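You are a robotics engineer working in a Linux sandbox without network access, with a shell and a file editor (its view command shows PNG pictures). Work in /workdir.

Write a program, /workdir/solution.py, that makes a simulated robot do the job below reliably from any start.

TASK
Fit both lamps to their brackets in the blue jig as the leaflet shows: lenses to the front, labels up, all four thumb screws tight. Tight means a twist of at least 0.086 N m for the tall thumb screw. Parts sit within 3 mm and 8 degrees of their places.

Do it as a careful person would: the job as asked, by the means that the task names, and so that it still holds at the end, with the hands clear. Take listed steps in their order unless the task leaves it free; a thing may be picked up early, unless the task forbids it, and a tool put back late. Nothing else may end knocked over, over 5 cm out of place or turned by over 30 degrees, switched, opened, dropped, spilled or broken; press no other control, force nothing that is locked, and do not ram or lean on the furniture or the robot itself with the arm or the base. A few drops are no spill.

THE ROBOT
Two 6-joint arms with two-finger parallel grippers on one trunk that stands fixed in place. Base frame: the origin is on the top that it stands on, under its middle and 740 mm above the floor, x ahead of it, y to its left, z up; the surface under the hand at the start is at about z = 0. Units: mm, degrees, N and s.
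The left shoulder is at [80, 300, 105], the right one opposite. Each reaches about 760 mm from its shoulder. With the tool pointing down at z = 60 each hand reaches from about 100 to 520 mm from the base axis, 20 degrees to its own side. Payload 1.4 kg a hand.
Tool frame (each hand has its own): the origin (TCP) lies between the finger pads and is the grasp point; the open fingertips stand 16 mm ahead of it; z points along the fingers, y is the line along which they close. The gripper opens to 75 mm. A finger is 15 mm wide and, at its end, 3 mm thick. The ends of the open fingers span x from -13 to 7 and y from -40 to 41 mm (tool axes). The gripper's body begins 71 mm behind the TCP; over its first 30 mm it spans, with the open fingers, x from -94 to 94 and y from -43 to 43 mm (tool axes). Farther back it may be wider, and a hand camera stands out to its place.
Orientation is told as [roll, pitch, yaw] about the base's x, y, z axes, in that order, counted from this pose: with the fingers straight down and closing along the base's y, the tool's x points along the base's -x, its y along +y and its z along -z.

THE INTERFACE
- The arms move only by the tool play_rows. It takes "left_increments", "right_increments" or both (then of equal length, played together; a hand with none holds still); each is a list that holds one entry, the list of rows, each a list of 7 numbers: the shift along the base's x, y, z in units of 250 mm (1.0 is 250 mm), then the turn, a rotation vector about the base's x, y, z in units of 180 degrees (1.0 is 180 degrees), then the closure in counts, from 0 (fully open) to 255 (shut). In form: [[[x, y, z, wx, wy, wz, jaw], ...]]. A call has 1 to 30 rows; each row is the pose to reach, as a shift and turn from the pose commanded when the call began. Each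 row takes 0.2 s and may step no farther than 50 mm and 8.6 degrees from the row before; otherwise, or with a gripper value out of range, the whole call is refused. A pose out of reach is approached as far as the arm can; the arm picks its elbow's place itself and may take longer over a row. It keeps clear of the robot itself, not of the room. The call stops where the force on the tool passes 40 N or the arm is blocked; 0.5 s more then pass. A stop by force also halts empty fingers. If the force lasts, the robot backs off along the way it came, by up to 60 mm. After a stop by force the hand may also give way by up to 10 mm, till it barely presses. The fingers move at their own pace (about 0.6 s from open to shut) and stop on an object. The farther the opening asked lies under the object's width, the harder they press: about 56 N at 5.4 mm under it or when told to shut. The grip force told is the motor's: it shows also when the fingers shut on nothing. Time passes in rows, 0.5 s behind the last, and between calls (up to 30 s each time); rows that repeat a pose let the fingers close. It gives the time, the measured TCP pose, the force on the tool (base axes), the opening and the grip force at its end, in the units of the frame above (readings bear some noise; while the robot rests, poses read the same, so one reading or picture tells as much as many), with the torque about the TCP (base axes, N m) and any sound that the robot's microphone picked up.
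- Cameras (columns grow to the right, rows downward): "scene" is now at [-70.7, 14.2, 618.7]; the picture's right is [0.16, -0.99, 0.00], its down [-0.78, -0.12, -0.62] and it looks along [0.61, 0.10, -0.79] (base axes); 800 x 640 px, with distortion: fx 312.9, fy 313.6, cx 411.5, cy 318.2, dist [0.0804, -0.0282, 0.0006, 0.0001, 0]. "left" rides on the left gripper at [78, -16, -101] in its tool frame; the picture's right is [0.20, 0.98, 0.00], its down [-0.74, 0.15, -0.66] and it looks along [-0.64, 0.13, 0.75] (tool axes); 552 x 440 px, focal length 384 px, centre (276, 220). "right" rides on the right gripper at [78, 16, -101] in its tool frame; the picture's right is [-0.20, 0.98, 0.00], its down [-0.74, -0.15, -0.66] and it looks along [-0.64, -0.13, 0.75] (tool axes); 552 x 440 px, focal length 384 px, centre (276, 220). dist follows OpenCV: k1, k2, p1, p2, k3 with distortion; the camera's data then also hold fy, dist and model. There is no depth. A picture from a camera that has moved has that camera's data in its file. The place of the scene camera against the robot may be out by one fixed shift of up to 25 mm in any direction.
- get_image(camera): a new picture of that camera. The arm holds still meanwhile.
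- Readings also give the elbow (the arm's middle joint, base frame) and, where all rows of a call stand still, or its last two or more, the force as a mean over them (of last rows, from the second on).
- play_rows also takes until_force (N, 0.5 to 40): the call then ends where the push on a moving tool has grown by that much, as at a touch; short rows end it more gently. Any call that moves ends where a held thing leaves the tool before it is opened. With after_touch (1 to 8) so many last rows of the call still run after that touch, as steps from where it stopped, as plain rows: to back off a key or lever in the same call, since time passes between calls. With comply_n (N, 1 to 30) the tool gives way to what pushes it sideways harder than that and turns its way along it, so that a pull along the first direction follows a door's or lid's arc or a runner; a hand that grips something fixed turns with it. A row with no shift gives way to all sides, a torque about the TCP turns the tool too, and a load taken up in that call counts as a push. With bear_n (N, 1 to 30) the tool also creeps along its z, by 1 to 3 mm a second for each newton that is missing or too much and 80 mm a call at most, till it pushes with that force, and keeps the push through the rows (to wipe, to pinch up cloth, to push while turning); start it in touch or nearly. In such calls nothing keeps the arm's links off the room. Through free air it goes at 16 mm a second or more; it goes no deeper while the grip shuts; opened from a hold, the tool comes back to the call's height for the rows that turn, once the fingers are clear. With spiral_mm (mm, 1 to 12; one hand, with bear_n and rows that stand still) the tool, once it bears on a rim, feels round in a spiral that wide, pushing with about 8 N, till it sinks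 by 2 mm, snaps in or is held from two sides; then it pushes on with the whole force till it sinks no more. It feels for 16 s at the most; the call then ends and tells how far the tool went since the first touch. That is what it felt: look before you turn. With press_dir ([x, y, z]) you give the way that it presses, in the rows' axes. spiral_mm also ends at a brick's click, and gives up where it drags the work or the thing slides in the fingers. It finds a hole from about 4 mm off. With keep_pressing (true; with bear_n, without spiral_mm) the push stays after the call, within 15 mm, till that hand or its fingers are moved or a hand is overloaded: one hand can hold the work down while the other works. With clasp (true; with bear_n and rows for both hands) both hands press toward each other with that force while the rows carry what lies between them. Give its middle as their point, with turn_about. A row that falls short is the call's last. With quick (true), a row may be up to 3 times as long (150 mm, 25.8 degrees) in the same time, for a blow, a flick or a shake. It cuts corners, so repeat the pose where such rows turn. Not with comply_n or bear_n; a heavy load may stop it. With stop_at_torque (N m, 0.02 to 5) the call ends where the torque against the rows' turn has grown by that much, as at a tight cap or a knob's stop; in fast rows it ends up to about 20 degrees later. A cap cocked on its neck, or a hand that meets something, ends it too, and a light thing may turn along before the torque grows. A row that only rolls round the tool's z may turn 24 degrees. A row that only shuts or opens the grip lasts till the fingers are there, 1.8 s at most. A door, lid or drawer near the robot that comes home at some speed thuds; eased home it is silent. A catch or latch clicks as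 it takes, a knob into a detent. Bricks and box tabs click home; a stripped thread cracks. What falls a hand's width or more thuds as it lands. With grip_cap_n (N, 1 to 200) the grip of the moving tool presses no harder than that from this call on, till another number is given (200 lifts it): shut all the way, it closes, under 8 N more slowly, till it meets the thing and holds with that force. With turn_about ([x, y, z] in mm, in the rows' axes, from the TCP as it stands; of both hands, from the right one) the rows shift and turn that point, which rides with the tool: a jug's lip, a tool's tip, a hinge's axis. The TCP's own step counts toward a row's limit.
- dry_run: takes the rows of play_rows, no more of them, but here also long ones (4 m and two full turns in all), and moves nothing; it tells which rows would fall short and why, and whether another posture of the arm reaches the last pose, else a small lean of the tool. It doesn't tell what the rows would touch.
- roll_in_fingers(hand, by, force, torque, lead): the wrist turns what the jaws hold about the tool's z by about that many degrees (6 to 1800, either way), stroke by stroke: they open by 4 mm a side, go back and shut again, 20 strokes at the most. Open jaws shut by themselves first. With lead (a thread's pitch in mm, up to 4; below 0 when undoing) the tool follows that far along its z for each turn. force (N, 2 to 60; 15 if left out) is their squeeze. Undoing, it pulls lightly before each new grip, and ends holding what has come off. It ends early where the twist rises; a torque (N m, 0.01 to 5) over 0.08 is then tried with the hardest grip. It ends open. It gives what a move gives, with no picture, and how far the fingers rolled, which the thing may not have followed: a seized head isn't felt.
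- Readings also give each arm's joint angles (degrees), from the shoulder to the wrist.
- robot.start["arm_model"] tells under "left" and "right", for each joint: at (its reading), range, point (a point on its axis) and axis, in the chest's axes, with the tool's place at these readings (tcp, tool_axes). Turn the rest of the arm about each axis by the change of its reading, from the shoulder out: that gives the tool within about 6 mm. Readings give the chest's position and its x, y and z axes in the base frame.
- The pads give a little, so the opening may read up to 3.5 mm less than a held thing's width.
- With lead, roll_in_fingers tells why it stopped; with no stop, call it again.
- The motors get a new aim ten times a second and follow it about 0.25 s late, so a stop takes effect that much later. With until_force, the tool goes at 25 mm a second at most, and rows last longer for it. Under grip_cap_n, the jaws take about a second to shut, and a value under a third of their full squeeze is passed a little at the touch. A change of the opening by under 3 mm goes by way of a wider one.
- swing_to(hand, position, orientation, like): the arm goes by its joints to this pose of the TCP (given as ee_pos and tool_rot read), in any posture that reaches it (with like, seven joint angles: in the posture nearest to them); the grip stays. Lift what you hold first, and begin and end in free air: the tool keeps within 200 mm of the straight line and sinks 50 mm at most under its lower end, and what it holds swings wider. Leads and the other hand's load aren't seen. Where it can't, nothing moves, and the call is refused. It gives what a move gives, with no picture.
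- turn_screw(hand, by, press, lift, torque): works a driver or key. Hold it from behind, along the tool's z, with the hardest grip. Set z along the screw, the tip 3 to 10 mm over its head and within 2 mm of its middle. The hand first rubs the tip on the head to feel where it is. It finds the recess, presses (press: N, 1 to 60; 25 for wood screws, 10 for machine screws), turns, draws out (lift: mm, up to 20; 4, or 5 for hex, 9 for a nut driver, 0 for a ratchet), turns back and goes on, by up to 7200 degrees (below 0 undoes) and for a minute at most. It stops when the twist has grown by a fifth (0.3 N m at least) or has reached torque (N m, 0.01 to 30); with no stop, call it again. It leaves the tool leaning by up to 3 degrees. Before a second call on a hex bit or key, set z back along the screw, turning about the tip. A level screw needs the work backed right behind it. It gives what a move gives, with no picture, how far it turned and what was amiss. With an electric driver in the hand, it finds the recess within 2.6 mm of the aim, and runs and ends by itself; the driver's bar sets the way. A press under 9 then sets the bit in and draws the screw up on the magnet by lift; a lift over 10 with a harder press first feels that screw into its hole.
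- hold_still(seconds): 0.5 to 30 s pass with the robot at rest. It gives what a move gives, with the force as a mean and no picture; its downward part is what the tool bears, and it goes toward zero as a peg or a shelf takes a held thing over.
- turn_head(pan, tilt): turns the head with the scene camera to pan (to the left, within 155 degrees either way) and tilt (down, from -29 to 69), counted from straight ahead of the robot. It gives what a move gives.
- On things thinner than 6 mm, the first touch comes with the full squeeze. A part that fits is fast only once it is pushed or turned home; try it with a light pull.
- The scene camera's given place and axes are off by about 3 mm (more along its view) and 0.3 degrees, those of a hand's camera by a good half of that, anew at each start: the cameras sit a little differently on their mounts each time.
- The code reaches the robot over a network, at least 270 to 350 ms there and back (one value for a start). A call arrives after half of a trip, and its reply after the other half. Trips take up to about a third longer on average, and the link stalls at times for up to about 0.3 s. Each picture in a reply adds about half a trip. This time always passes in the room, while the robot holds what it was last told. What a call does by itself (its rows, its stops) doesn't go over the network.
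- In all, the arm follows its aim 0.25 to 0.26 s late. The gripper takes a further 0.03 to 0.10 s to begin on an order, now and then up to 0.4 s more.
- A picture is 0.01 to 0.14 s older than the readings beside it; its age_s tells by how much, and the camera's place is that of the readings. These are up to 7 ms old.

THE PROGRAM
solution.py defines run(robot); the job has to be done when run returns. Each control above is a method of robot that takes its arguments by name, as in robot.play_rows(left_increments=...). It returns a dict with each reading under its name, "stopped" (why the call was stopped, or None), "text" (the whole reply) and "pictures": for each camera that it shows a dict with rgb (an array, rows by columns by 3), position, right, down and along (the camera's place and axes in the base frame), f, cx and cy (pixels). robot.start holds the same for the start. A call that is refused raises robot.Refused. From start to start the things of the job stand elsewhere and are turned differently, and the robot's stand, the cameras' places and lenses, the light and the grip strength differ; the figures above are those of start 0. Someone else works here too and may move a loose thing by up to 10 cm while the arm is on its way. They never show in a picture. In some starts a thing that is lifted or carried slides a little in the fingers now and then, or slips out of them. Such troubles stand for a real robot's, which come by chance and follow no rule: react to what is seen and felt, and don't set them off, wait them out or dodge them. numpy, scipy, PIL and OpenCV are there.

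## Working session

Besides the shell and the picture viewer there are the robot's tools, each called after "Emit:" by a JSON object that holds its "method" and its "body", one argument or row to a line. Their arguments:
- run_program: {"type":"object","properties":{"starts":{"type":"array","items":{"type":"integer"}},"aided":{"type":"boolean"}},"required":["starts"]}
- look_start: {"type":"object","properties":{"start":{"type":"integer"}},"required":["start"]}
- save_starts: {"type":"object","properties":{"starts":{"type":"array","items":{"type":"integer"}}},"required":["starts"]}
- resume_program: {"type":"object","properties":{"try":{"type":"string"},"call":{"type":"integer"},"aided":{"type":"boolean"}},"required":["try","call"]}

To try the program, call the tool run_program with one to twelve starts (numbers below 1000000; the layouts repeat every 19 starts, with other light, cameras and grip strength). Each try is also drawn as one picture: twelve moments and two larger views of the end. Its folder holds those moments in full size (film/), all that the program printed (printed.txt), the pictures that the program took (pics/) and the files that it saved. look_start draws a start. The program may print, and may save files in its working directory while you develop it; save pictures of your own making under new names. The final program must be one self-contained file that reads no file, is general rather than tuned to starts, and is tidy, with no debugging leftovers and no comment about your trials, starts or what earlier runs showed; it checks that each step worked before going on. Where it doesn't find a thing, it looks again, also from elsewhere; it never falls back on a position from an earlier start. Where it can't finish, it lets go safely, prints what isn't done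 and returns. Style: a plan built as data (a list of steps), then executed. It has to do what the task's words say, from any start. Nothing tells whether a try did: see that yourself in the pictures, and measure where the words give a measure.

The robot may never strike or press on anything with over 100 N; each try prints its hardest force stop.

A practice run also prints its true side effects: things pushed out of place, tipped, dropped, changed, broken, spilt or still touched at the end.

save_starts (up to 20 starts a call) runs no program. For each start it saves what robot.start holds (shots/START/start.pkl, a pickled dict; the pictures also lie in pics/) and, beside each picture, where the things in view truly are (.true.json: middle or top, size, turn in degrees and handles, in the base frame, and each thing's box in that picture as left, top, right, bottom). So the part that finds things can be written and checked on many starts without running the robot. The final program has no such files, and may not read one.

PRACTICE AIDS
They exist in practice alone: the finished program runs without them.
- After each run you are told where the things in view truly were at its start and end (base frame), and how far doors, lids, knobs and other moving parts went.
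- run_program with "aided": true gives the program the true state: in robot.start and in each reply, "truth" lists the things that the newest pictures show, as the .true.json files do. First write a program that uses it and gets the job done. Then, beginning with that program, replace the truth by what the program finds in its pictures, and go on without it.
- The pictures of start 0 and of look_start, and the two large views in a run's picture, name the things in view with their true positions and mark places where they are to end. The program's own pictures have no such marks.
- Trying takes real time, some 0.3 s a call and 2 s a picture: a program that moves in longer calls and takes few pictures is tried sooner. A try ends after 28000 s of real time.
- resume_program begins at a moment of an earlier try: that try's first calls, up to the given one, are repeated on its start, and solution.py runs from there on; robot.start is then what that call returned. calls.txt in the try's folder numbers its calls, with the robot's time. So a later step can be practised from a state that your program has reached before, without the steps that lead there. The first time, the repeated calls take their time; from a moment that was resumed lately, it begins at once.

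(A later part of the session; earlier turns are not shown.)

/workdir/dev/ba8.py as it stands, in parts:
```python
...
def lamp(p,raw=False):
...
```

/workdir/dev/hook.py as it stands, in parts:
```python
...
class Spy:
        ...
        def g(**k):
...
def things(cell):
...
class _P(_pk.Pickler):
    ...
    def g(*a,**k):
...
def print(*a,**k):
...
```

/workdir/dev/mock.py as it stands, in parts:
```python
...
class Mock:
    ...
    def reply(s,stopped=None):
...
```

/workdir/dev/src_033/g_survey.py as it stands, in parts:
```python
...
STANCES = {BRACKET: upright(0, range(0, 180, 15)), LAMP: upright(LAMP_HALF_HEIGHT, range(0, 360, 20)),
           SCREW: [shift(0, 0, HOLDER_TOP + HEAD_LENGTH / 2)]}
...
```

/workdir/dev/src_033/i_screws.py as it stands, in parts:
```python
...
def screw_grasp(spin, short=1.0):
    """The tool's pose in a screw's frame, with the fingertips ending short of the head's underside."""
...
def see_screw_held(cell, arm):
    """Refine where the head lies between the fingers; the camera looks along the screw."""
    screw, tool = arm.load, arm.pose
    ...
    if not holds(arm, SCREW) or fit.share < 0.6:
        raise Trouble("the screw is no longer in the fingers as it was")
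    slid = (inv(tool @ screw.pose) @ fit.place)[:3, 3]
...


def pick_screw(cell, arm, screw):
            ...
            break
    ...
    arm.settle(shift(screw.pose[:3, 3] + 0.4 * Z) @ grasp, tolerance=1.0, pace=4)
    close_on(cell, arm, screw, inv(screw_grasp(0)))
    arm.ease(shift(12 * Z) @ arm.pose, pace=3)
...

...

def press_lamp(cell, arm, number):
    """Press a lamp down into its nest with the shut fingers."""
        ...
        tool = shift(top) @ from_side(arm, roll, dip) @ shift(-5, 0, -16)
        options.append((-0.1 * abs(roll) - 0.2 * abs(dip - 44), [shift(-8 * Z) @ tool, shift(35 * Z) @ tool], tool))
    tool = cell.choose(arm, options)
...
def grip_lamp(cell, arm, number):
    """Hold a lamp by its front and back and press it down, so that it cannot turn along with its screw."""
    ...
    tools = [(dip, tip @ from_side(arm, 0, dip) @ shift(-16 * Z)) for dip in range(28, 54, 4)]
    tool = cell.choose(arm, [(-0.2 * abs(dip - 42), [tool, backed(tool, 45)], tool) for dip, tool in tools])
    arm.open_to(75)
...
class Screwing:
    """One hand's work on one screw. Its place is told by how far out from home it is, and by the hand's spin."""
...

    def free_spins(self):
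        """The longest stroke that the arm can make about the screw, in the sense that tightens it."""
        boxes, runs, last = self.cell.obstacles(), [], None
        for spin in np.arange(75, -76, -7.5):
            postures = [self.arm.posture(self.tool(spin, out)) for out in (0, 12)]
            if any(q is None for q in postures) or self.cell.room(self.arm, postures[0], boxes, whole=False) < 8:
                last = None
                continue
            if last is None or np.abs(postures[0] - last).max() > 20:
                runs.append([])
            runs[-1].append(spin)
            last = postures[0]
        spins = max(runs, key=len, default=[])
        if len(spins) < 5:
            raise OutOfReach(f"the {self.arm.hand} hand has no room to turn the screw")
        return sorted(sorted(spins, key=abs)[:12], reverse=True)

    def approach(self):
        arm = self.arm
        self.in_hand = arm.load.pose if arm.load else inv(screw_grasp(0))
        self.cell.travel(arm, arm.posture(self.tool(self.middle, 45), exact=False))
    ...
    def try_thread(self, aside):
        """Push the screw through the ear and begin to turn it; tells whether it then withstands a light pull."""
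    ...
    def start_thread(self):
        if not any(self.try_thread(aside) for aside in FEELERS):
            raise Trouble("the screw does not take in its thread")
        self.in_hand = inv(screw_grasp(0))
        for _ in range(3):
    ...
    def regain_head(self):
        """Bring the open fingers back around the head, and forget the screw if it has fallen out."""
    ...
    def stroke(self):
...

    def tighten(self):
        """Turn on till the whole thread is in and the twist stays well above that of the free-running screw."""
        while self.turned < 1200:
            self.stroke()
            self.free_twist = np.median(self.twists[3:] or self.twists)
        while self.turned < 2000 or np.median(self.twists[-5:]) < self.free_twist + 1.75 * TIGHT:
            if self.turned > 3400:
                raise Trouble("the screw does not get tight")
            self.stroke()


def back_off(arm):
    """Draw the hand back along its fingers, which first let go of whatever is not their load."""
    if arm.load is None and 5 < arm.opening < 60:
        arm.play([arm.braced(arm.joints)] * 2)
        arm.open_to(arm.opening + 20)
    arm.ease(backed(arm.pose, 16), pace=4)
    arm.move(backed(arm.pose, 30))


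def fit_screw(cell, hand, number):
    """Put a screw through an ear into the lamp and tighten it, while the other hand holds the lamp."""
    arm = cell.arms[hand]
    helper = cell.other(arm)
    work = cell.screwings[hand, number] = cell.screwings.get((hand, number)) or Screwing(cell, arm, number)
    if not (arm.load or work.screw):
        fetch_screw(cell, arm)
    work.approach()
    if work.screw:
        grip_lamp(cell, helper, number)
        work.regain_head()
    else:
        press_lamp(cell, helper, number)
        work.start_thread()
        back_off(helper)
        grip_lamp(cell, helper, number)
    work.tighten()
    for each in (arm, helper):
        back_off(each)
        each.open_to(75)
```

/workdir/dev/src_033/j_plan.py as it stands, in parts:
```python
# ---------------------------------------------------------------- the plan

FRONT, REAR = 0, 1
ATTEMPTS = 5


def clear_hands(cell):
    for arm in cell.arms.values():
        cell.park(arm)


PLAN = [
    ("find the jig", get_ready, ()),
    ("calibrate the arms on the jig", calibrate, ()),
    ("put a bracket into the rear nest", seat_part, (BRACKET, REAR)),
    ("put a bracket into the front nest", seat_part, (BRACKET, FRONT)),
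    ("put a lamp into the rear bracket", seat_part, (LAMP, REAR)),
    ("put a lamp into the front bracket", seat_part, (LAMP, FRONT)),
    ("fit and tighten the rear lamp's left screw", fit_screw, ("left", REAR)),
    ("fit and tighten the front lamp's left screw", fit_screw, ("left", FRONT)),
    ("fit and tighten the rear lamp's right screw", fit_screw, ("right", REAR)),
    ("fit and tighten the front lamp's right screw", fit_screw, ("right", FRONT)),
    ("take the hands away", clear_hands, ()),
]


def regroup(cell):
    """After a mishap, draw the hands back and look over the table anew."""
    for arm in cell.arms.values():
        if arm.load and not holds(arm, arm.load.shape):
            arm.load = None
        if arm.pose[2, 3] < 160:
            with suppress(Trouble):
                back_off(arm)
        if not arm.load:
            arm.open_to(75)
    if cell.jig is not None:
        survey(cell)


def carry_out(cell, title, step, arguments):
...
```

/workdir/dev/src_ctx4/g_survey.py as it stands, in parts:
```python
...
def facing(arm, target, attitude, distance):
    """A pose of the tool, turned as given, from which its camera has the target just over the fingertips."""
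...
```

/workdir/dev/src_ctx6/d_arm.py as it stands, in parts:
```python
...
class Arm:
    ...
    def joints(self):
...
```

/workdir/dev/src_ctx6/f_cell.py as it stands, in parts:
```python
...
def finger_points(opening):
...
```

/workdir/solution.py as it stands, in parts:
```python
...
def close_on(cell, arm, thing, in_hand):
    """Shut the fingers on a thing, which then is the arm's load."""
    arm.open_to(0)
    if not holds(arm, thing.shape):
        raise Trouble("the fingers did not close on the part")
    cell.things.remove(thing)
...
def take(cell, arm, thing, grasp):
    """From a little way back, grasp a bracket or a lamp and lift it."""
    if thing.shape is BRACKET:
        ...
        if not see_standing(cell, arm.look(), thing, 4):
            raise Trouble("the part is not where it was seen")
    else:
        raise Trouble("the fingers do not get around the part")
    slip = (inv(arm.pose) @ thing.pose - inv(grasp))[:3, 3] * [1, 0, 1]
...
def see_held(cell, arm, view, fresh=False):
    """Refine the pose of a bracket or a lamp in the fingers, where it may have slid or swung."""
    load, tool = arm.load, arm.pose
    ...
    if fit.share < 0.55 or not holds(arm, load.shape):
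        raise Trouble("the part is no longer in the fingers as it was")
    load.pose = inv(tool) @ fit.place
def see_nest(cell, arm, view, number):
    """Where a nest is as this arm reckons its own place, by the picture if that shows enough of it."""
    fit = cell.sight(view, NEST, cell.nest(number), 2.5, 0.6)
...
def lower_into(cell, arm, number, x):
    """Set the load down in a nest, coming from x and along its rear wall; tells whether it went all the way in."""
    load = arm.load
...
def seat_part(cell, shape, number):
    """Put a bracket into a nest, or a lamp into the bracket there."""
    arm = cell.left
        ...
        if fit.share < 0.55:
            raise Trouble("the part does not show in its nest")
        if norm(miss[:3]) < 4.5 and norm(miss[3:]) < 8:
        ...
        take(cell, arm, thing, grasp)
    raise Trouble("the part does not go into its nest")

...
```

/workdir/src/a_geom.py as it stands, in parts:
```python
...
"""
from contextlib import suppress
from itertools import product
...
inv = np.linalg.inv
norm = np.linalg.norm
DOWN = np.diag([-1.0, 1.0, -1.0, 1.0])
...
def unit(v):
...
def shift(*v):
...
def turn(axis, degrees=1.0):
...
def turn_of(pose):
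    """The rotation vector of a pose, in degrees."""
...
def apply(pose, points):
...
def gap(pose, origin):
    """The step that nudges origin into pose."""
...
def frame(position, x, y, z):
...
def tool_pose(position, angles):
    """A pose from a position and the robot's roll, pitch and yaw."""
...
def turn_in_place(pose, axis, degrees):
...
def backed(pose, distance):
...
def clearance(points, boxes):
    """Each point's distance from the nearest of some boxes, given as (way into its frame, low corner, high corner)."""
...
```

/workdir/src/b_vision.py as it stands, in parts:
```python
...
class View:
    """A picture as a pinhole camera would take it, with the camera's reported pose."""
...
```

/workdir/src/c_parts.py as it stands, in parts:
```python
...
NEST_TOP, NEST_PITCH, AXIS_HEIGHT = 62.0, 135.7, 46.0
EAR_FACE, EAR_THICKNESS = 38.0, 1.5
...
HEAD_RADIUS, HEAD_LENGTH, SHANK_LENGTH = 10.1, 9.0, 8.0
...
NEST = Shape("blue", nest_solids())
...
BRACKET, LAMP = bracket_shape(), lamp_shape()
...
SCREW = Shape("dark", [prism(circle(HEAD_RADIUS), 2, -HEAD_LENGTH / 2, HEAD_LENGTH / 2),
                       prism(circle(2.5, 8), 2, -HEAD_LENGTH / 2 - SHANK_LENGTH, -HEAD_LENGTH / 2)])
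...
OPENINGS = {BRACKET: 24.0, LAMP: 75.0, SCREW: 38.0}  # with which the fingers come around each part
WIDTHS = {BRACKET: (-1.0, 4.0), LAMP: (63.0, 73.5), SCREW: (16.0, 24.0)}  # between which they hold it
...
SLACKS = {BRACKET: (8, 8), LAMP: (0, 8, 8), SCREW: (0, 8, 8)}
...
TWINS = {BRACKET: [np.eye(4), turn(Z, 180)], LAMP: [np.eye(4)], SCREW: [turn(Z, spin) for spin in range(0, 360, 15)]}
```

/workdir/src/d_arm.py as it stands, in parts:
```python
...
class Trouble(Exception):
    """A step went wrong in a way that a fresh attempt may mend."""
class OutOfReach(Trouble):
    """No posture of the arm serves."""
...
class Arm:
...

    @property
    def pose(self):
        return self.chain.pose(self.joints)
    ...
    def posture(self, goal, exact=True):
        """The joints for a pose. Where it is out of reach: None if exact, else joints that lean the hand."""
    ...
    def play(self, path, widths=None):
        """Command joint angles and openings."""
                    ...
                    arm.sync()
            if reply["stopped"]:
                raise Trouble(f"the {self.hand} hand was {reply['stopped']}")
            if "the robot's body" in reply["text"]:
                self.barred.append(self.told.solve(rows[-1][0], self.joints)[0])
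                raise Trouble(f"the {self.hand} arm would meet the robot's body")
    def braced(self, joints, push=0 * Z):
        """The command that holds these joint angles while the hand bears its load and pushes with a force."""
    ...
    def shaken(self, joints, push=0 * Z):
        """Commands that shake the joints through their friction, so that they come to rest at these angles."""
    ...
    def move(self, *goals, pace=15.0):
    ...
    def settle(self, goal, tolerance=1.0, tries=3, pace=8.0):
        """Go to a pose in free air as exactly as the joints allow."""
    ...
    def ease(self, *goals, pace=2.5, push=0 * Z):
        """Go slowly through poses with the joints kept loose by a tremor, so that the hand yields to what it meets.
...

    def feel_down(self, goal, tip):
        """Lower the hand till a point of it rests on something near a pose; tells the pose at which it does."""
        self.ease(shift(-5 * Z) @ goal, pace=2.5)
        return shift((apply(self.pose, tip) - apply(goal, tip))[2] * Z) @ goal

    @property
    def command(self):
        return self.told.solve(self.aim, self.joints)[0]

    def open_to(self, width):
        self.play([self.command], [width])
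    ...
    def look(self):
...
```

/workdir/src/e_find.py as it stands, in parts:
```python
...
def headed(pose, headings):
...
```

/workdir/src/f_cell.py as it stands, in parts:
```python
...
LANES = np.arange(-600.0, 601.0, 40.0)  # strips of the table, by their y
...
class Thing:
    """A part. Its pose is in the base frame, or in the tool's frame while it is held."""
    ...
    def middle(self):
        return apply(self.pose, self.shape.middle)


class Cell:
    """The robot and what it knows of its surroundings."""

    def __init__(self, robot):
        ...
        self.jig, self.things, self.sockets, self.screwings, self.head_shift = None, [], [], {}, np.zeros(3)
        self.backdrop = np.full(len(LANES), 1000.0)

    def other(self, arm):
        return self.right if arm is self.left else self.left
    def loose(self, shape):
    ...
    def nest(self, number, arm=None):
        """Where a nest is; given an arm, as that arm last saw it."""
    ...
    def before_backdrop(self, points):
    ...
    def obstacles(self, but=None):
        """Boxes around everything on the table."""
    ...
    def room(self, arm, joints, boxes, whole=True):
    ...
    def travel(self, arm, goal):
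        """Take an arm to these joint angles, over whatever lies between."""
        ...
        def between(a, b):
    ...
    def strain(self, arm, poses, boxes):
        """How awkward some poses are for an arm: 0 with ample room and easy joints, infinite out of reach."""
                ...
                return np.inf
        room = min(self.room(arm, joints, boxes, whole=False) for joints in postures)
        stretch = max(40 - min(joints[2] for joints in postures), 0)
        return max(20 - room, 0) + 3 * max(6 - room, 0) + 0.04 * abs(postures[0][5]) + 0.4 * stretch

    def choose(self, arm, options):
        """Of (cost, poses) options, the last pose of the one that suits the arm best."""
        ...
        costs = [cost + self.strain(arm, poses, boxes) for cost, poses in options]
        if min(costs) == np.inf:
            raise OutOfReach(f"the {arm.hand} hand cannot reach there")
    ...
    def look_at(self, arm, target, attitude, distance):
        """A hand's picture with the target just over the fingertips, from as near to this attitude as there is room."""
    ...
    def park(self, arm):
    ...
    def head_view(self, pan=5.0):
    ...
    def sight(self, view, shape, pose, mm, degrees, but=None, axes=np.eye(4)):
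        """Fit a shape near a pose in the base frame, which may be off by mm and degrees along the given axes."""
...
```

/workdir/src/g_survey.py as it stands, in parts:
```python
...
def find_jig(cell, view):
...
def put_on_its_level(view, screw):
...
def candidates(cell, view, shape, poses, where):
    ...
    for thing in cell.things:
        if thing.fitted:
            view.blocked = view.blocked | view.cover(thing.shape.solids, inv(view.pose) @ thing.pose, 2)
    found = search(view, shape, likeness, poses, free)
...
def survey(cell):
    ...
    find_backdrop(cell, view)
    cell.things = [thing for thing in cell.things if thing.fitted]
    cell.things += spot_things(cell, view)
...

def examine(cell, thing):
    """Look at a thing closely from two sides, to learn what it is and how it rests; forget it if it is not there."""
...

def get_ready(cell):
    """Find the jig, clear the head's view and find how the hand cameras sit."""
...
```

```bash
cd /workdir; cp -r src dev/src_ctx9
cat > src/h_carry.py <<'E'
# ---------------------------------------------------------------- planning how to get a part into a hand

DIP = 30.0  # by how much the fingers lean against a screw's axis
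LOWER_TIP = np.array([-5.1, 0, 16])  # the corner of the fingertips that lies deepest along a screw
SCREW_GRASP = DOWN @ shift(1.6, 0, HEAD_LENGTH / 2 - 1) @ turn(Y, DIP) @ shift(-LOWER_TIP)
EARS = [np.array([0, side * (EAR_FACE - EAR_THICKNESS / 2), AXIS_HEIGHT]) for side in (1, -1)]
STEEPEST = 49.0  # the hand leans no more than this near the table
DETOUR = 20.0  # the cost of setting a part down and taking it anew
TAKE, PUT = 0, 1

# The tool's pose in a part's frame. With a working grasp the part can be fitted; the others only move it about.
Grasp = namedtuple("Grasp", "pose cost working")
Rest = namedtuple("Rest", "pose cost slack")


def pitched(tip, degrees, depth=0.0):
    """A tool pose with the fingertips at or beyond a point, closing along y, and the hand leaning toward -x."""
    return shift(tip) @ turn(Y, -degrees) @ DOWN @ shift((depth - 16) * Z)


GRASPS = {
    BRACKET: [Grasp(pitched(ear - 13 * Z, pitch), 0.2 * abs(pitch - 15), True) for ear in EARS for pitch in range(-15, 50, 5)]
    + [Grasp(pitched(ear, pitch, 4), 3, False) for ear in EARS for pitch in range(-105, 106, 15)],
    LAMP: [Grasp(pitched((13 + 5.5 * np.sin(np.radians(pitch))) * Z, pitch), 0.2 * abs(pitch - 15), True)
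           for pitch in range(-15, 50, 5)]
    + [Grasp(turn(X, roll) @ turn(Z, flip) @ pitched(0 * Z, pitch, 5), 3, False)
       for roll, flip, pitch in product((0, 90), (0, 180), range(0, 360, 15))],
    SCREW: [Grasp(SCREW_GRASP, 0, True)]
    + [Grasp(pitched(0 * Z, pitch, 3.5 if abs(pitch) <= 120 else 0.5), 3, False) for pitch in range(-165, 181, 15)],
}


def rests_for(cell, thing):
    """The ways to set a part down on clear spots, which lie in front of each arm and between the two."""
    grid = np.array(list(product(range(150, 460, 15), range(-480, 481, 20), [5.0])))
    free = np.minimum(clearance(grid, cell.obstacles(thing)), cell.before_backdrop(grid))
    free -= norm(np.ptp(thing.shape.corners, axis=0)) / 2
    merits = [np.minimum(free, 50) - 0.15 * norm(grid[:, :2] - arm.base * [1, 0.8] - [280, 0], axis=1)
              for arm in cell.arms.values()]
    merits += [np.minimum(free, 50) - 0.15 * norm(grid[:, :2] - [190, 0], axis=1)] * 4
    rests = []
    for merit in merits:
        best = np.where(free > -99, merit, -np.inf).argmax()
        for k, (resting, slack) in enumerate(zip(STANCES[thing.shape], SLACKS[thing.shape])):
            cost = DETOUR + 2 * max(5 - free[best], 0) + 6 * (k > 0)
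            headings = [0] if thing.shape is SCREW and k == 0 else range(0, 360, 30)
            rests += [Rest(shift(*grid[best, :2], 0) @ pose, cost, slack) for pose in headed(resting, headings)]
        free[norm(grid - grid[best], axis=1) < 40] = -np.inf
    return rests


def eased(rest, pose, grasp):
    """A part's pose for setting it down, tilted within the rest's slack so that the hand leans less."""
    way = (pose @ grasp)[:3, 2]
    return turn_in_place(pose, unit(np.cross(way, -Z)), np.clip(np.degrees(np.arccos(-way[2])) - 34, 0, rest.slack))


class Handling:
    """The cheapest way to get a part into a hand that can use it, if need be by setting it down and taking it anew.

    holds are (arm, grasp) pairs, and ends the costs of using the part in each of them. The table of costs has an
    entry for taking and for putting the part in each rest, twin and hold; an entry is a guess until it is weighed.
    """

    def __init__(self, cell, thing, holds, ends):
        self.cell, self.thing, self.holds, self.ends = cell, thing, holds, np.array(ends)
        self.boxes, self.twins = cell.obstacles(thing), TWINS[thing.shape]
        self.rests = [Rest(thing.pose, np.inf, 0)] + rests_for(cell, thing)
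        ups = np.einsum("rj,tjk,hkl->lrth", [rest.pose[2] for rest in self.rests], self.twins, [g.pose for _, g in holds])
        leans, askew = np.degrees(np.arccos(np.clip(-ups[2], -1, 1))), np.abs(ups[1])
        guess = np.where(askew < 0.35, 0.4 * np.maximum(leans - 34, 0) + 10 * askew, np.inf)
        _, rest_costs, slacks = (np.array(column)[:, None, None] for column in zip(*self.rests))
        self.costs = np.array([np.where(leans <= STEEPEST, guess + [grasp.cost for _, grasp in holds], np.inf),
                               np.where(leans <= STEEPEST + slacks, guess + rest_costs, np.inf)])
        self.costs[:, 1:] += 3
        self.weighed = np.zeros(self.costs.shape, bool)
        self.find_route()

    def find_route(self):
        """The entries along the way that is cheapest for all that is known."""
        takes, puts = self.costs.min(2)
        held = self.ends
        for _ in range(4):
            resting = (takes + held).min(1)
            held = np.minimum(held, (puts + resting[:, None]).min(0))
        self.total, self.route, rest = (takes[0] + held).min(), [], 0
        while self.total < np.inf:
            hold = (takes[rest] + held).argmin()
            self.route.append((TAKE, rest, self.costs[TAKE, rest, :, hold].argmin(), hold))
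            if held[hold] == self.ends[hold]:
                break
            rest = (puts[:, hold] + resting).argmin()
            self.route.append((PUT, rest, self.costs[PUT, rest, :, hold].argmin(), hold))

    def poses(self, entry):
        """The arm, the grasp and the part's pose of an entry."""
        kind, rest, twin, hold = entry
        arm, grasp = self.holds[hold]
        pose = self.rests[rest].pose @ self.twins[twin]
        return arm, grasp, eased(self.rests[rest], pose, grasp.pose) if kind == PUT else pose

    def weigh_route(self):
        """Replace the guesses along the route by what the arms make of them; tells whether there were any."""
        guessed = [entry for entry in self.route if not self.weighed[entry]]
        for entry in guessed:
            arm, grasp, pose = self.poses(entry)
            tool = pose @ grasp.pose
            fingers = apply(tool, finger_points(OPENINGS[self.thing.shape]))
            rooms = np.minimum(clearance(fingers, self.boxes), fingers[:, 2] - floor_under(self.thing.shape, pose) + 2)
            cost = 0.3 * (np.maximum(3 - rooms, 0) ** 2).sum() - 3 * (entry[1] > 0)
            cost += self.cell.strain(arm, [tool, backed(tool, 45), shift(45 * Z) @ tool], self.boxes) if cost < 60 else np.inf
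            self.costs[entry] += cost
            self.weighed[entry] = True
        self.find_route()
        return bool(guessed)


def floor_under(shape, pose):
    return apply(pose, shape.corners)[:, 2].min()


def plan_handling(cell, things, use):
    """The best Handling for one of some parts; use(arm, grasp) lists the tool's poses at work, or is None."""
    holds, ends = list(product(cell.arms.values(), GRASPS[things[0].shape])), []
    boxes = cell.obstacles(next((thing for thing in things if thing.on_jig), None))
    for arm, grasp in holds:
        poses = use(arm, grasp.pose) if grasp.working else None
        ends.append(np.inf if poses is None else cell.strain(arm, poses, boxes))
    ways = [Handling(cell, thing, holds, ends) for thing in things]
    while True:
        way = min(ways, key=lambda way: way.total - 200 * way.thing.on_jig + 0.02 * norm(way.thing.middle - cell.jig[:3, 3]))
        if way.total == np.inf:
            raise OutOfReach("no hand can get at the part")
        if not way.weigh_route():
            return way


# ---------------------------------------------------------------- picking parts up and setting them down

def holds(arm, shape):
    return WIDTHS[shape][0] < arm.opening < WIDTHS[shape][1]


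def see_held(cell, arm, view, fresh=False):
    """Refine the pose of a bracket or a lamp in the fingers, where it may have slid or swung."""
    load, tool = arm.load, arm.pose
    mm, degrees = ([3, 2, 3], [4, 4.5, 2.5]) if fresh else ([1.5, 0.15, 1.5], [0.3, 2.2, 0.3])

    def fit_from(slid, swung):
        guess = tool @ shift(slid * Z) @ shift(10 * Z) @ turn(Y, swung) @ shift(-10 * Z) @ load.pose
        return cell.sight(view, load.shape, guess, mm, degrees, but=load, axes=tool)

    fit = fit_from(0, 0)
    if fit.share < 0.78:
        fits = [fit_from(slid, swung) for slid, swung in product((0, 4, 9), (0, 7, -7)) if slid or swung]
        fit = max([fit] + fits, key=lambda each: each.share + 0.07 * (each is fit))
    if fit.share < 0.55 or not holds(arm, load.shape):
        load.doubtful = True
        raise Trouble("the part is no longer in the fingers as it was")
    load.pose = inv(tool) @ fit.place


def see_screw_held(cell, arm):
    """Refine where the head lies between the fingers; the camera looks along the screw."""
    screw, tool = arm.load, arm.pose
    fit = cell.sight(arm.look(), SCREW, tool @ screw.pose, [3, 0.5, 2.5], 0.1, but=screw, axes=tool @ screw.pose)
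    if not holds(arm, SCREW) or fit.share < 0.6:
        screw.doubtful = True
        raise Trouble("the screw is no longer in the fingers as it was")
    slid = (inv(tool @ screw.pose) @ fit.place)[:3, 3]
    screw.pose = screw.pose @ shift(slid - np.clip(slid[2], -1.5, 1.5) * Z)


def close_on(cell, arm, thing, in_hand):
    """Shut the fingers on a thing, which then is the arm's load."""
    arm.open_to(0)
    if not holds(arm, thing.shape):
        arm.open_to(OPENINGS[thing.shape])
        raise Trouble("the fingers did not close on the part")
    cell.things.remove(thing)
    arm.load, thing.pose, thing.in_holder, thing.doubtful = thing, in_hand, False, True


def take_screw(cell, arm, screw, grasp):
    """From a little way back, grasp a screw and lift it."""
    arm.settle(shift(0.4 * Z) @ screw.pose @ grasp.pose, tolerance=1.0, pace=4)
    close_on(cell, arm, screw, inv(grasp.pose))
    arm.ease(shift(12 * Z) @ arm.pose, pace=3)
    arm.move(shift(25 * Z) @ arm.pose)
    if grasp.working:
        see_screw_held(cell, arm)


def take(cell, arm, thing, grasp):
    """From a little way back, grasp a bracket or a lamp and lift it."""
    aside = 0.4 * arm.side
    for allowed in (1.8, 1.8, 1.8, 2.2, 2.6, 3.0):
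        goal = thing.pose @ grasp.pose @ shift(aside * Y)
        arm.settle(backed(goal, 24 if grasp.working else 42), tolerance=1.0, tries=2)
        arm.ease(shift(-Z) @ goal, pace=4)
        if arm.pose[2, 3] - goal[2, 3] < allowed:
            break
        # A finger has landed on the part, and the hand has rolled away from it.
        aside -= 1.1 * np.sign(turn_of(inv(goal) @ arm.pose)[0])
        arm.ease(stand_off(thing, grasp), pace=6)
        if not see_resting(cell, arm.look(), thing, 4):
            raise Trouble("the part is not where it was seen")
    else:
        raise Trouble("the fingers do not get around the part")
    slip = (inv(arm.pose) @ thing.pose - inv(grasp.pose))[:3, 3] * [1, 0, 1]
    close_on(cell, arm, thing, shift(slip) @ inv(grasp.pose))
    arm.move(shift(45 * Z) @ arm.pose, pace=10)
    see_held(cell, arm, arm.look(), fresh=True)


def stand_off(thing, grasp):
    """The pose from which the hand has its last look at a part before it grasps it."""
    return backed(thing.pose @ grasp.pose, 20 if thing.shape is SCREW else 32 if grasp.working else 50)


def pick_up(cell, arm, thing, grasp):
    """Find a part from close by and take it; tells whether it still was where the grasp was planned for."""
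    planned = thing.pose
    cell.park(cell.other(arm))
    view = cell.look_at(arm, thing.middle, planned @ grasp.pose, 195 if thing.shape is SCREW else 215)
    thing.doubtful = not seek(cell, view, thing)
    if thing.doubtful or norm(gap(thing.pose, planned) * [1, 1, 1, 1, 1, 2]) > 30:
        return False
    near = stand_off(thing, grasp)
    arm.open_to(OPENINGS[SCREW] if thing.shape is SCREW else 75)
    cell.travel(arm, arm.posture(backed(near, 25 * (thing.shape is SCREW)), exact=False))
    arm.settle(near, tolerance=2.5, tries=2)
    if not see_resting(cell, arm.look(), thing, 2.5):
        arm.move(backed(near, 25))
        thing.doubtful = True
        return False
    arm.open_to(OPENINGS[thing.shape])
    (take_screw if thing.shape is SCREW else take)(cell, arm, thing, grasp)
    return True


def put_down(cell, arm, pose):
    """Set the load down on the table at a pose, and draw the hand back."""
    thing = arm.load
    tool = pose @ inv(thing.pose)
    cell.travel(arm, arm.posture(shift(50 * Z) @ tool, exact=False))
    arm.settle(shift(12 * Z) @ tool, tolerance=2, tries=2)
    arm.ease(shift(0.5 * Z) @ arm.feel_down(tool, apply(inv(tool), pose[:3, 3] * [1, 1, 0])))
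    arm.open_to(OPENINGS[thing.shape])
    thing.pose, arm.load, thing.doubtful = arm.pose @ thing.pose, None, True
    cell.things.append(thing)
    arm.ease(backed(arm.pose, 20), pace=5)
    arm.move(backed(arm.pose, 35))
    arm.open_to(75)


def set_aside(cell, arm):
    """Set the load down wherever that is easiest."""
    thing, options = arm.load, []
    for rest, twin in product(rests_for(cell, thing), TWINS[thing.shape]):
        tool = eased(rest, rest.pose @ twin, inv(thing.pose)) @ inv(thing.pose)
        if abs(tool[2, 1]) < 0.35 and -tool[2, 2] > np.cos(np.radians(STEEPEST + 8)):
            options.append((rest.cost + 10 * abs(tool[2, 1]), [shift(45 * Z) @ tool, tool]))
    put_down(cell, arm, cell.choose(arm, options) @ thing.pose)


def fetch(cell, shape, use):
    """Get a part into a hand that can use it, and tell which arm that is."""
    for arm in cell.arms.values():
        if arm.load and (arm.load.doubtful or arm.load.shape is not shape or use(arm, inv(arm.load.pose)) is None):
            set_aside(cell, arm)
        elif arm.load:
            return arm
    for _ in range(20):
        if not cell.loose(shape):
            search_table(cell, shape)
        doubtful = [thing for thing in cell.loose(shape) if thing.doubtful]
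        if doubtful:
            examine(cell, doubtful[0])
            continue
        way = plan_handling(cell, cell.loose(shape), use)
        arm, grasp, way.thing.pose = way.poses(way.route[0])
        if not pick_up(cell, arm, way.thing, grasp):
            continue
        if len(way.route) == 1:
            arm.load.doubtful = False
            return arm
        put_down(cell, arm, way.poses(way.route[1])[2])
    raise Trouble("the part does not come to hand")


# ---------------------------------------------------------------- seating brackets and lamps

def seat_of(shape, nest):
    return nest @ shift((AXIS_HEIGHT if shape is LAMP else 0) * Z)


def see_nest(cell, arm, view, number):
    """Where a nest is as this arm reckons its own place, by the picture if that shows enough of it."""
    fit = cell.sight(view, NEST, cell.nest(number), 2.5, 0.6)
    if fit.share > 0.7 and fit.support > 60:
        arm.nests[number] = fit.place
    return cell.nest(number, arm)


def lower_into(cell, arm, number, x):
    """Set the load down in a nest, coming from x and along its rear wall; tells whether it went all the way in."""
    load = arm.load
    high, low, to_wall = (54, 40, 0.5) if load.shape is LAMP else (40, 22, 2.5)

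    def tool_for(x, z):
        return seat_of(load.shape, cell.nest(number, arm)) @ shift(x, 0, z) @ inv(load.pose)

    cell.travel(arm, arm.posture(tool_for(x, high), exact=False))
    see_held(cell, arm, arm.look())
    arm.settle(tool_for(x, low), tolerance=1.5, tries=2)
    view = arm.look()
    see_held(cell, arm, view)
    see_nest(cell, arm, view, number)
    arm.settle(tool_for(x, low - 4), tolerance=1.0)
    arm.ease(tool_for(x, 10), tool_for(to_wall, 6), tool_for(0.5, -1.5), pace=2.5, push=-4 * Z)
    miss = gap(arm.pose @ load.pose, tool_for(0, 0) @ load.pose)
    if miss[2] < 2.2 and norm(miss[:2]) < 4:
        arm.play(arm.shaken(arm.joints))
        return True
    arm.ease(tool_for(x, low), pace=4)
    return False


def inspect(cell, arm, shape, number):
    """Look for a part in a nest, list it as fitted or as lying askew there, and tell whether it is there at all."""
    thing = next((thing for thing in cell.things if thing.shape is shape and thing.on_jig
                  and norm((thing.pose - cell.nest(number))[:2, 3]) < 40), None)
    if thing is None:
        thing = Thing(shape, seat_of(shape, cell.nest(number)))
        cell.things.append(thing)
    for yaw in (0, -30 * arm.side):
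        view = cell.look_at(arm, apply(cell.nest(number), 25 * Z), tool_pose(0 * X, (0, -15, yaw)), 205)
        seat = seat_of(shape, see_nest(cell, arm, view, number))
        fit = cell.sight(view, shape, seat, 1.5, 2, but=thing)
        if fit.share < 0.68:
            tilts = product((0, 12, -12, 25, -25), (0, 10, -10))
            fits = [cell.sight(view, shape, seat @ shift(5 * Z) @ turn(Y, a) @ turn(X, b), 5, 6, but=thing) for a, b in tilts]
            fit = max([fit] + fits, key=lambda each: each.share + 0.1 * (each is fit))
        if fit.share > 0.6:
            break
    miss = gap(fit.place, seat)
    thing.fitted = fit.share > 0.6 and norm(miss[:3]) < 4.5 and norm(miss[3:]) < 8
    thing.pose, thing.doubtful, thing.examined = seat if thing.fitted else fit.place, False, True
    (cell.done.add if thing.fitted else cell.done.discard)((seat_part, shape, number))
    if fit.share <= 0.6:
        cell.things.remove(thing)
    return fit.share > 0.6


def seat_part(cell, shape, number):
    """Put a bracket into a nest, or a lamp into the bracket there."""
    def use(arm, grasp):
        tool = seat_of(shape, cell.nest(number, arm)) @ grasp
        return [tool, shift(36 * Z) @ tool]

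    for x in (0, -1.5, 1.5):
        arm = fetch(cell, shape, use)
        if not lower_into(cell, arm, number, x):
            continue
        arm.open_to(75 if shape is LAMP else 16)
        thing, arm.load = arm.load, None
        thing.pose = seat_of(shape, cell.nest(number, arm))
        cell.things.append(thing)
        arm.ease(backed(arm.pose, 20), pace=5)
        arm.move(backed(arm.pose, 20))
        arm.open_to(75)
        if not inspect(cell, arm, shape, number):
            raise Trouble("the part does not show in its nest")
        if thing.fitted:
            return
    if arm.load:
        arm.load.doubtful = True
    raise Trouble("the part does not go into its nest")


E
python - <<'E'
from dev.ed import *
sub('src/a_geom.py','from contextlib import suppress','from collections import Counter, namedtuple\nfrom contextlib import suppress')
between('src/d_arm.py','    def feel_down','    @property\n    def command','''    def feel_down(self, goal, tip):
        """Lower the hand till a point of it rests on something near a pose; tells the pose at which it does."""
        for depth in (1, 5, 9, 13):
            self.ease(shift(-depth * Z) @ goal)
            height = (apply(self.pose, tip) - apply(goal, tip))[2]
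            if height + depth > 2.2:
                break
        return shift(height * Z) @ goal

''')
sub('src/d_arm.py','''            if reply["stopped"]:
                raise''','''            if reply["stopped"]:
                if "left the tool" in reply["stopped"]:
                    self.load = None
                raise''')
sub('src/f_cell.py','''        return apply(self.pose, self.shape.middle)
''','''        return apply(self.pose, self.shape.middle)

    @property
    def on_jig(self):
        return self.middle[2] > NEST_TOP
''')
sub('src/f_cell.py','''        self.backdrop = np.full(len(LANES), 1000.0)
''','''        self.backdrop = np.full(len(LANES), 1000.0)
        self.done = set()  # the steps of the plan whose results hold
''')
sub('src/f_cell.py','''        room = min(self.room(arm, joints, boxes, whole=False) for joints in postures)
        stretch = max(40 - min(joints[2] for joints in postures), 0)
''','''        room = min(self.room(arm, joints, boxes, whole=False) for joints in postures)
        if room < -5:
            return np.inf
        stretch = max(40 - min(joints[2] for joints in postures), 0)
''')
sub('src/f_cell.py','if min(costs) == np.inf:','if min(costs, default=np.inf) == np.inf:')
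sub('src/g_survey.py','cell.things = [thing for thing in cell.things if thing.fitted]','cell.things = [thing for thing in cell.things if thing.on_jig]')
sub('src/g_survey.py','''        if thing.fitted:
            view.blocked''','''        if thing.fitted:
            view.blocked''')
E
```

```text
(no output)
```

```bash
cd /workdir; python - <<'E'
from dev.ed import *
import re
f='src/h_carry.py'
s=open(f).read()
i=s.index('class Handling'); j=s.index('# ---------------------------------------------------------------- picking parts up')
b=s[i:j]
b=re.sub(r'\bholds\b','grips',b); b=re.sub(r'\bhold\b','grip',b)
b=b.replace("""    boxes = cell.obstacles(next((thing for thing in things if thing.on_jig), None))
""","").replace("cell.strain(arm, poses, boxes))","cell.strain(arm, poses, cell.obstacles()))")
open(f,'w').write(s[:i]+b+s[j:])
between('src/g_survey.py','def examine','def get_ready','''def facing(arm, place, pitch, yaw=0.0):
    """The attitude of a hand that points from its arm's base toward a place."""
    return tool_pose(0 * X, (0, pitch, yaw + np.degrees(np.arctan2(*(place[:2] - arm.base)[::-1]))))


def examine(cell, thing):
    """Look at a thing closely from two sides, to learn what it is and how it rests; forget it if it is not there."""
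    if thing.on_jig:
        raise Trouble("the part has shifted on the jig")
    arm = min(cell.arms.values(), key=lambda arm: abs(norm(thing.middle[:2] - arm.base) - 330))
    cell.park(cell.other(arm))
    arm.open_to(75)
    pitch, distance = (-30, 175) if thing.shape is SCREW else (-10, 205)
    views = [cell.look_at(arm, thing.middle, facing(arm, thing.middle, pitch, yaw), distance) for yaw in (-40, 40)]
    found = recognise(cell, views, thing)
    if found is None:
        cell.things.remove(thing)
        return
    shape, pose = found
    thing.doubtful = shape is SCREW and (thing.shape is not SCREW or norm(pose[:3, 3] - thing.middle) > 40)
    thing.shape, thing.pose, thing.in_holder, thing.examined = shape, pose, False, True
    if shape is SCREW:
        put_on_its_level(views[-1], thing)


def search_table(cell, shape):
    """Look for a missing part: from other points of view, and among the things taken for something else."""
    def views():
        for arm in cell.arms.values():
            cell.park(arm)
        for pan in (5, 45, -35):
            yield cell.head_view(pan)
        for arm in cell.arms.values():
            for x, y in ((430, 330), (430, 90), (270, 60), (160, 60), (250, 420)):
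                place = np.array([x, y * arm.side, 0.0])
                yield cell.look_at(arm, place, facing(arm, place, 5), 320)
            cell.park(arm)

    for view in views():
        cell.things += spot_things(cell, view)
        for thing in list(cell.things):
            if not (cell.loose(shape) or thing.fitted or thing.examined or thing.in_holder):
                examine(cell, thing)
        if cell.loose(shape):
            return
    raise Trouble("no such part is in sight")


''')
f='src/i_screws.py'
between(f,'# -----------','def press_lamp','''# ---------------------------------------------------------------- fitting the thumb screws

PITCH = 0.7
TIGHT = 0.086  # N m
FEELERS = [(0.5, 0), (1.7, 0), (-0.9, 0), (0.5, 1.4), (0.5, -1.4), (2.4, 1.2), (2.4, -1.2)]  # aims around a hole


def screw_seat(arm, nest):
    """The pose of a screw of this arm's side when it is home, with its x up."""
    out = arm.side * Y
    return nest @ frame(out * (EAR_FACE + HEAD_LENGTH / 2) + AXIS_HEIGHT * Z, Z, np.cross(out, Z), out)


''')
sub(f,'inv(screw_grasp(0))','inv(SCREW_GRASP)',n=9)
sub(f,"[shift(-8 * Z) @ tool, shift(35 * Z) @ tool], tool))","[shift(-8 * Z) @ tool, shift(35 * Z) @ tool, tool]))")
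sub(f,"options.append((-0.1 * abs(roll) - 0.2 * abs(dip - 44),","options.append((0.1 * abs(roll) + 0.2 * abs(dip - 44),")
sub(f,"[(-0.2 * abs(dip - 42), [tool, backed(tool, 45)], tool) for dip, tool in tools]","[(0.2 * abs(dip - 42), [backed(tool, 45), tool]) for dip, tool in tools]")
E
sed -n '/def choose/,/def look_at/p' dev/src_033/f_cell.py
```

```text
    def choose(self, arm, options, but=None):
        """Of (merit, poses, tag) options, the tag of the one that the arm reaches with the most room."""
        boxes, ranked = self.obstacles(but), []
        for merit, poses, tag in options:
            postures = [arm.posture(pose) for pose in poses]
            if all(q is not None for q in postures):
                room = min(self.room(arm, q, boxes, whole=False) for q in postures)
                strain = 0.04 * abs(postures[0][5]) + 0.4 * max(40 - min(q[2] for q in postures), 0)
                ranked.append((merit + min(room, 20) + 3 * min(room - 6, 0) - strain, tag))
        if not ranked:
            raise OutOfReach(f"the {arm.hand} hand cannot reach there")
        return max(ranked, key=lambda entry: entry[0])[1]

    def look_at(self, arm, target, attitude, distance):
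```

```bash
cd /workdir; python - <<'E'
from dev.ed import *
f='src/i_screws.py'
between(f,'    def free_spins','    def approach','''    def free_spins(self):
        """The stroke about the screw, in the sense that tightens it, that leaves the arm and its wrist most room."""
        boxes, runs, last, merits = self.cell.obstacles(), [], None, {}
        for spin in np.arange(75, -76, -7.5):
            postures = [self.arm.posture(self.tool(spin, out)) for out in (0, 12)]
            room = 0 if any(q is None for q in postures) else self.cell.room(self.arm, postures[0], boxes, whole=False)
            if room < 8:
                last = None
                continue
            if last is None or np.abs(postures[0] - last).max() > 20:
                runs.append([])
            runs[-1].append(spin)
            last = postures[0]
            merits[spin] = min(room, last[4], 30) - 0.1 * abs(spin)
        spins = max(runs, key=len, default=[])
        if len(spins) < 5:
            raise OutOfReach(f"the {self.arm.hand} hand has no room to turn the screw")
        return max((spins[k:k + 12] for k in range(max(len(spins) - 11, 1))), key=lambda stroke: min(map(merits.get, stroke)))

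''')
between(f,'    def tighten','def back_off','''    def tighten(self):
        """Turn on till the whole thread is in and the twist stays well above that of the free-running screw."""
        while self.turned < 900:
            self.stroke()
            self.free_twist = np.median(self.twists[3:] or self.twists)
        while self.turned < 1400 or np.median(self.twists[-5:]) < self.free_twist + 2.5 * TIGHT:
            if self.turned > 3400:
                raise Trouble("the screw does not get tight")
            self.stroke()


''')
between(f,'def back_off',None,'''def back_off(arm):
    """Draw the hand back along its fingers, which first let go of whatever is not their load."""
    if arm.load is None and 5 < arm.opening < 60:
        with suppress(Trouble):
            arm.play([arm.braced(arm.joints)] * 2)
        arm.open_to(arm.opening + 20 if arm.opening > 5 else 40)
    arm.ease(backed(arm.pose, 16), pace=4)
    arm.move(backed(arm.pose, 30))


def fit_screw(cell, hand, number):
    """Put a screw through an ear into the lamp and tighten it, while the other hand holds the lamp."""
    arm = cell.arms[hand]
    helper = cell.other(arm)
    work = cell.screwings[hand, number] = cell.screwings.get((hand, number)) or Screwing(cell, arm, number)
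    if not work.screw:
        fetch(cell, SCREW, lambda user, grasp: [] if user is arm else None)
    work.approach()
    if work.screw:
        grip_lamp(cell, helper, number)
        work.regain_head()
    else:
        press_lamp(cell, helper, number)
        work.start_thread()
        back_off(helper)
        grip_lamp(cell, helper, number)
    work.tighten()
    for each in (arm, helper):
        back_off(each)
        each.open_to(75)


''')
sub(f,'''        if not any(self.try_thread(aside) for aside in FEELERS):
''','''        if not any(self.try_thread(aside) for aside in FEELERS):
            self.arm.load.doubtful = True
''')
open('src/j_plan.py','w').write('''# ---------------------------------------------------------------- the plan

FRONT, REAR = 0, 1
ATTEMPTS = 8


def check_lamps(cell):
    """See that both lamps still sit in their places."""
    for number in (REAR, FRONT):
        view = cell.look_at(cell.left, apply(cell.nest(number), 40 * Z), from_side(cell.left, 20, 55), 215)
        seat = seat_of(LAMP, see_nest(cell, cell.left, view, number))
        fit = cell.sight(view, LAMP, seat, 1.5, 2.5, but=on_nest(cell, LAMP, number))
        miss = gap(fit.place, seat)
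        if fit.share < 0.5 or norm(miss[:3]) > 5 or norm(miss[3:]) > 8:
            press_lamp(cell, cell.left, number)
            raise Trouble("a lamp has left its place")


def clear_hands(cell):
    """Set down whatever the hands still hold, and take them away."""
    for arm in cell.arms.values():
        if arm.load:
            set_aside(cell, arm)
        cell.park(arm)


PLAN = [
    ("find the jig", (get_ready,)),
    ("calibrate the arms on the jig", (calibrate,)),
    ("put a bracket into the rear nest", (seat_part, BRACKET, REAR)),
    ("put a bracket into the front nest", (seat_part, BRACKET, FRONT)),
    ("put a lamp into the rear bracket", (seat_part, LAMP, REAR)),
    ("put a lamp into the front bracket", (seat_part, LAMP, FRONT)),
    ("fit and tighten the rear lamp's left screw", (fit_screw, "left", REAR)),
    ("fit and tighten the front lamp's left screw", (fit_screw, "left", FRONT)),
    ("fit and tighten the rear lamp's right screw", (fit_screw, "right", REAR)),
    ("fit and tighten the front lamp's right screw", (fit_screw, "right", FRONT)),
    ("check that the lamps sit right", (check_lamps,)),
    ("take the hands away", (clear_hands,)),
]


def draw_back(cell):
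    for arm in cell.arms.values():
        if arm.load and not holds(arm, arm.load.shape):
            arm.load = None
        if arm.pose[2, 3] < 160:
            with suppress(Trouble):
                back_off(arm)
        if not arm.load:
            arm.open_to(75)


def regroup(cell):
    """After a mishap, draw the hands back and look over the nests and the table anew."""
    draw_back(cell)
    if (calibrate,) not in cell.done:
        return
    arm = cell.right if cell.left.load else cell.left
    cell.park(cell.other(arm))
    for number in (REAR, FRONT):
        screwed = any(work.screw and work.number == number for work in cell.screwings.values())
        if not screwed and not inspect(cell, arm, LAMP, number):
            inspect(cell, arm, BRACKET, number)
    survey(cell)
    for thing in cell.things:
        thing.doubtful = not (thing.on_jig or thing.in_holder)


def run(robot):
    cell, failures, upset = Cell(robot), Counter(), False
    while True:
        pending = [(title, step) for title, step in PLAN if step not in cell.done]
        if not pending:
            print("Both lamps are fitted and all four screws are tight.")
            return
        title, step = pending[0]
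        if failures[step] >= ATTEMPTS:
            break
        try:
            if upset:
                regroup(cell)
            else:
                step[0](cell, *step[1:])
                cell.done.add(step)
            upset = False
        except (Trouble, robot.Refused) as trouble:
            print(f"Could not {title}: {trouble}.")
            failures[step], upset = failures[step] + 1, True
    for _ in range(3):
        with suppress(Trouble, robot.Refused):
            draw_back(cell)
            clear_hands(cell)
            break
    print("Not done: " + "; ".join(title for title, _ in pending[:-1] or pending) + ".")
''')
sub('src/h_carry.py','''def inspect(cell''','''def on_nest(cell, shape, number):
    return next((thing for thing in cell.things if thing.shape is shape and thing.on_jig
                 and norm((thing.pose - cell.nest(number))[:2, 3]) < 40), None)


def inspect(cell''')
sub('src/h_carry.py','''    thing = next((thing for thing in cell.things if thing.shape is shape and thing.on_jig
                  and norm((thing.pose - cell.nest(number))[:2, 3]) < 40), None)
''','''    thing = on_nest(cell, shape, number)
''')
E
cat > dev/t_reach.py <<'E'
from lib import *
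import time
class R: pass
def truecell(s,seated=True):
    r=R(); r.start=pickle.load(open(f'/workdir/shots/{s}/start.pkl','rb')); cell=Cell(r)
    T=json.load(open(f'/workdir/shots/{s}/pics/000_scene.true.json'))
    find_jig(cell,View(r.start['pictures']['scene'])); jy=cell.jig[1,3]; jx=249 if cell.jig[0,3]<274 else 299
    T=T['things'] if isinstance(T,dict) else T
    cell.jig=shift(jx,jy,62); cell.backdrop[:]=jx+230
    for t in T:
        c=np.array(t['centre'])
        if 'thumb' in t['name']:
            cell.things.append(Thing(SCREW,shift(c[0],c[1],20.5 if c[2]>12 else 12.5)))
            if c[2]>12: cell.sockets.append(c[:2]); cell.things[-1].in_holder=True
        if not seated and 'bracket' in t['name']: cell.things.append(Thing(BRACKET,shift(c[0],c[1],0)@turn(Z,t['yaw']+90)))
        if not seated and 'spot' in t['name']:
            P=shift(c[0],c[1],33.3)@turn(Z,t['yaw']+90)@shift(-6,0,0); cell.things.append(Thing(LAMP,P))
    if seated:
        for n in (0,1):
            for sh in (BRACKET,LAMP): t=Thing(sh,seat_of(sh,cell.nest(n))); t.fitted=True; cell.things.append(t)
    return cell
if __name__=='__main__':
  for s in eval(sys.argv[1]):
    cell=truecell(s); t0=time.time()
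    out=f'{s} jig {cell.jig[:2,3]} '
    for a in cell.arms.values():
        for n in (0,1):
            try:
                w=Screwing(cell,a,n); q=[a.posture(w.tool(sp,0)) for sp in w.spins]
                out+=f' | {a.hand[0]}{n} {w.spins[-1]}..{w.spins[0]} room {min(cell.room(a,x,cell.obstacles(),False) for x in q):.0f} j5 {min(x[4] for x in q):.0f}'
            except Trouble: out+=f' {a.hand[0]}{n} NONE'
    print(out,f'{time.time()-t0:.0f}s',flush=True)
E
cd dev; python t_reach.py "[0,1,2,3,4,9,18]"
```

```text
0 jig [299.    27.04]  | l0 -60.0..22.5 room 59 j5 28 | l1 -60.0..22.5 room 28 j5 28 | r0 -30.0..52.5 room 45 j5 28 | r1 -30.0..52.5 room 31 j5 26 1s
1 jig [299.    20.88]  | l0 -60.0..22.5 room 59 j5 28 | l1 -60.0..22.5 room 28 j5 28 | r0 -30.0..52.5 room 44 j5 27 | r1 -30.0..52.5 room 31 j5 26 1s
2 jig [299.   -68.16]  | l0 -52.5..30.0 room 55 j5 30 | l1 -52.5..30.0 room 31 j5 27 | r0 -30.0..52.5 room 35 j5 26 | r1 -15.0..67.5 room 28 j5 29 1s
3 jig [299.    28.51]  | l0 -60.0..22.5 room 59 j5 28 | l1 -60.0..22.5 room 28 j5 28 | r0 -30.0..52.5 room 41 j5 28 | r1 -30.0..52.5 room 31 j5 26 1s
4 jig [299.    19.68]  | l0 -60.0..22.5 room 59 j5 28 | l1 -60.0..22.5 room 28 j5 28 | r0 -30.0..52.5 room 55 j5 27 | r1 -30.0..52.5 room 31 j5 26 1s
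9 jig [249.   -37.74]  | l0 -52.5..30.0 room 55 j5 30 | l1 -52.5..30.0 room 31 j5 26 | r0 -30.0..52.5 room 35 j5 26 | r1 -30.0..52.5 room 31 j5 26 1s
18 jig [249.   -42.08]  | l0 -52.5..30.0 room 55 j5 31 | l1 -52.5..30.0 room 31 j5 27 | r0 -30.0..52.5 room 35 j5 26 | r1 -30.0..52.5 room 31 j5 26 1s
```

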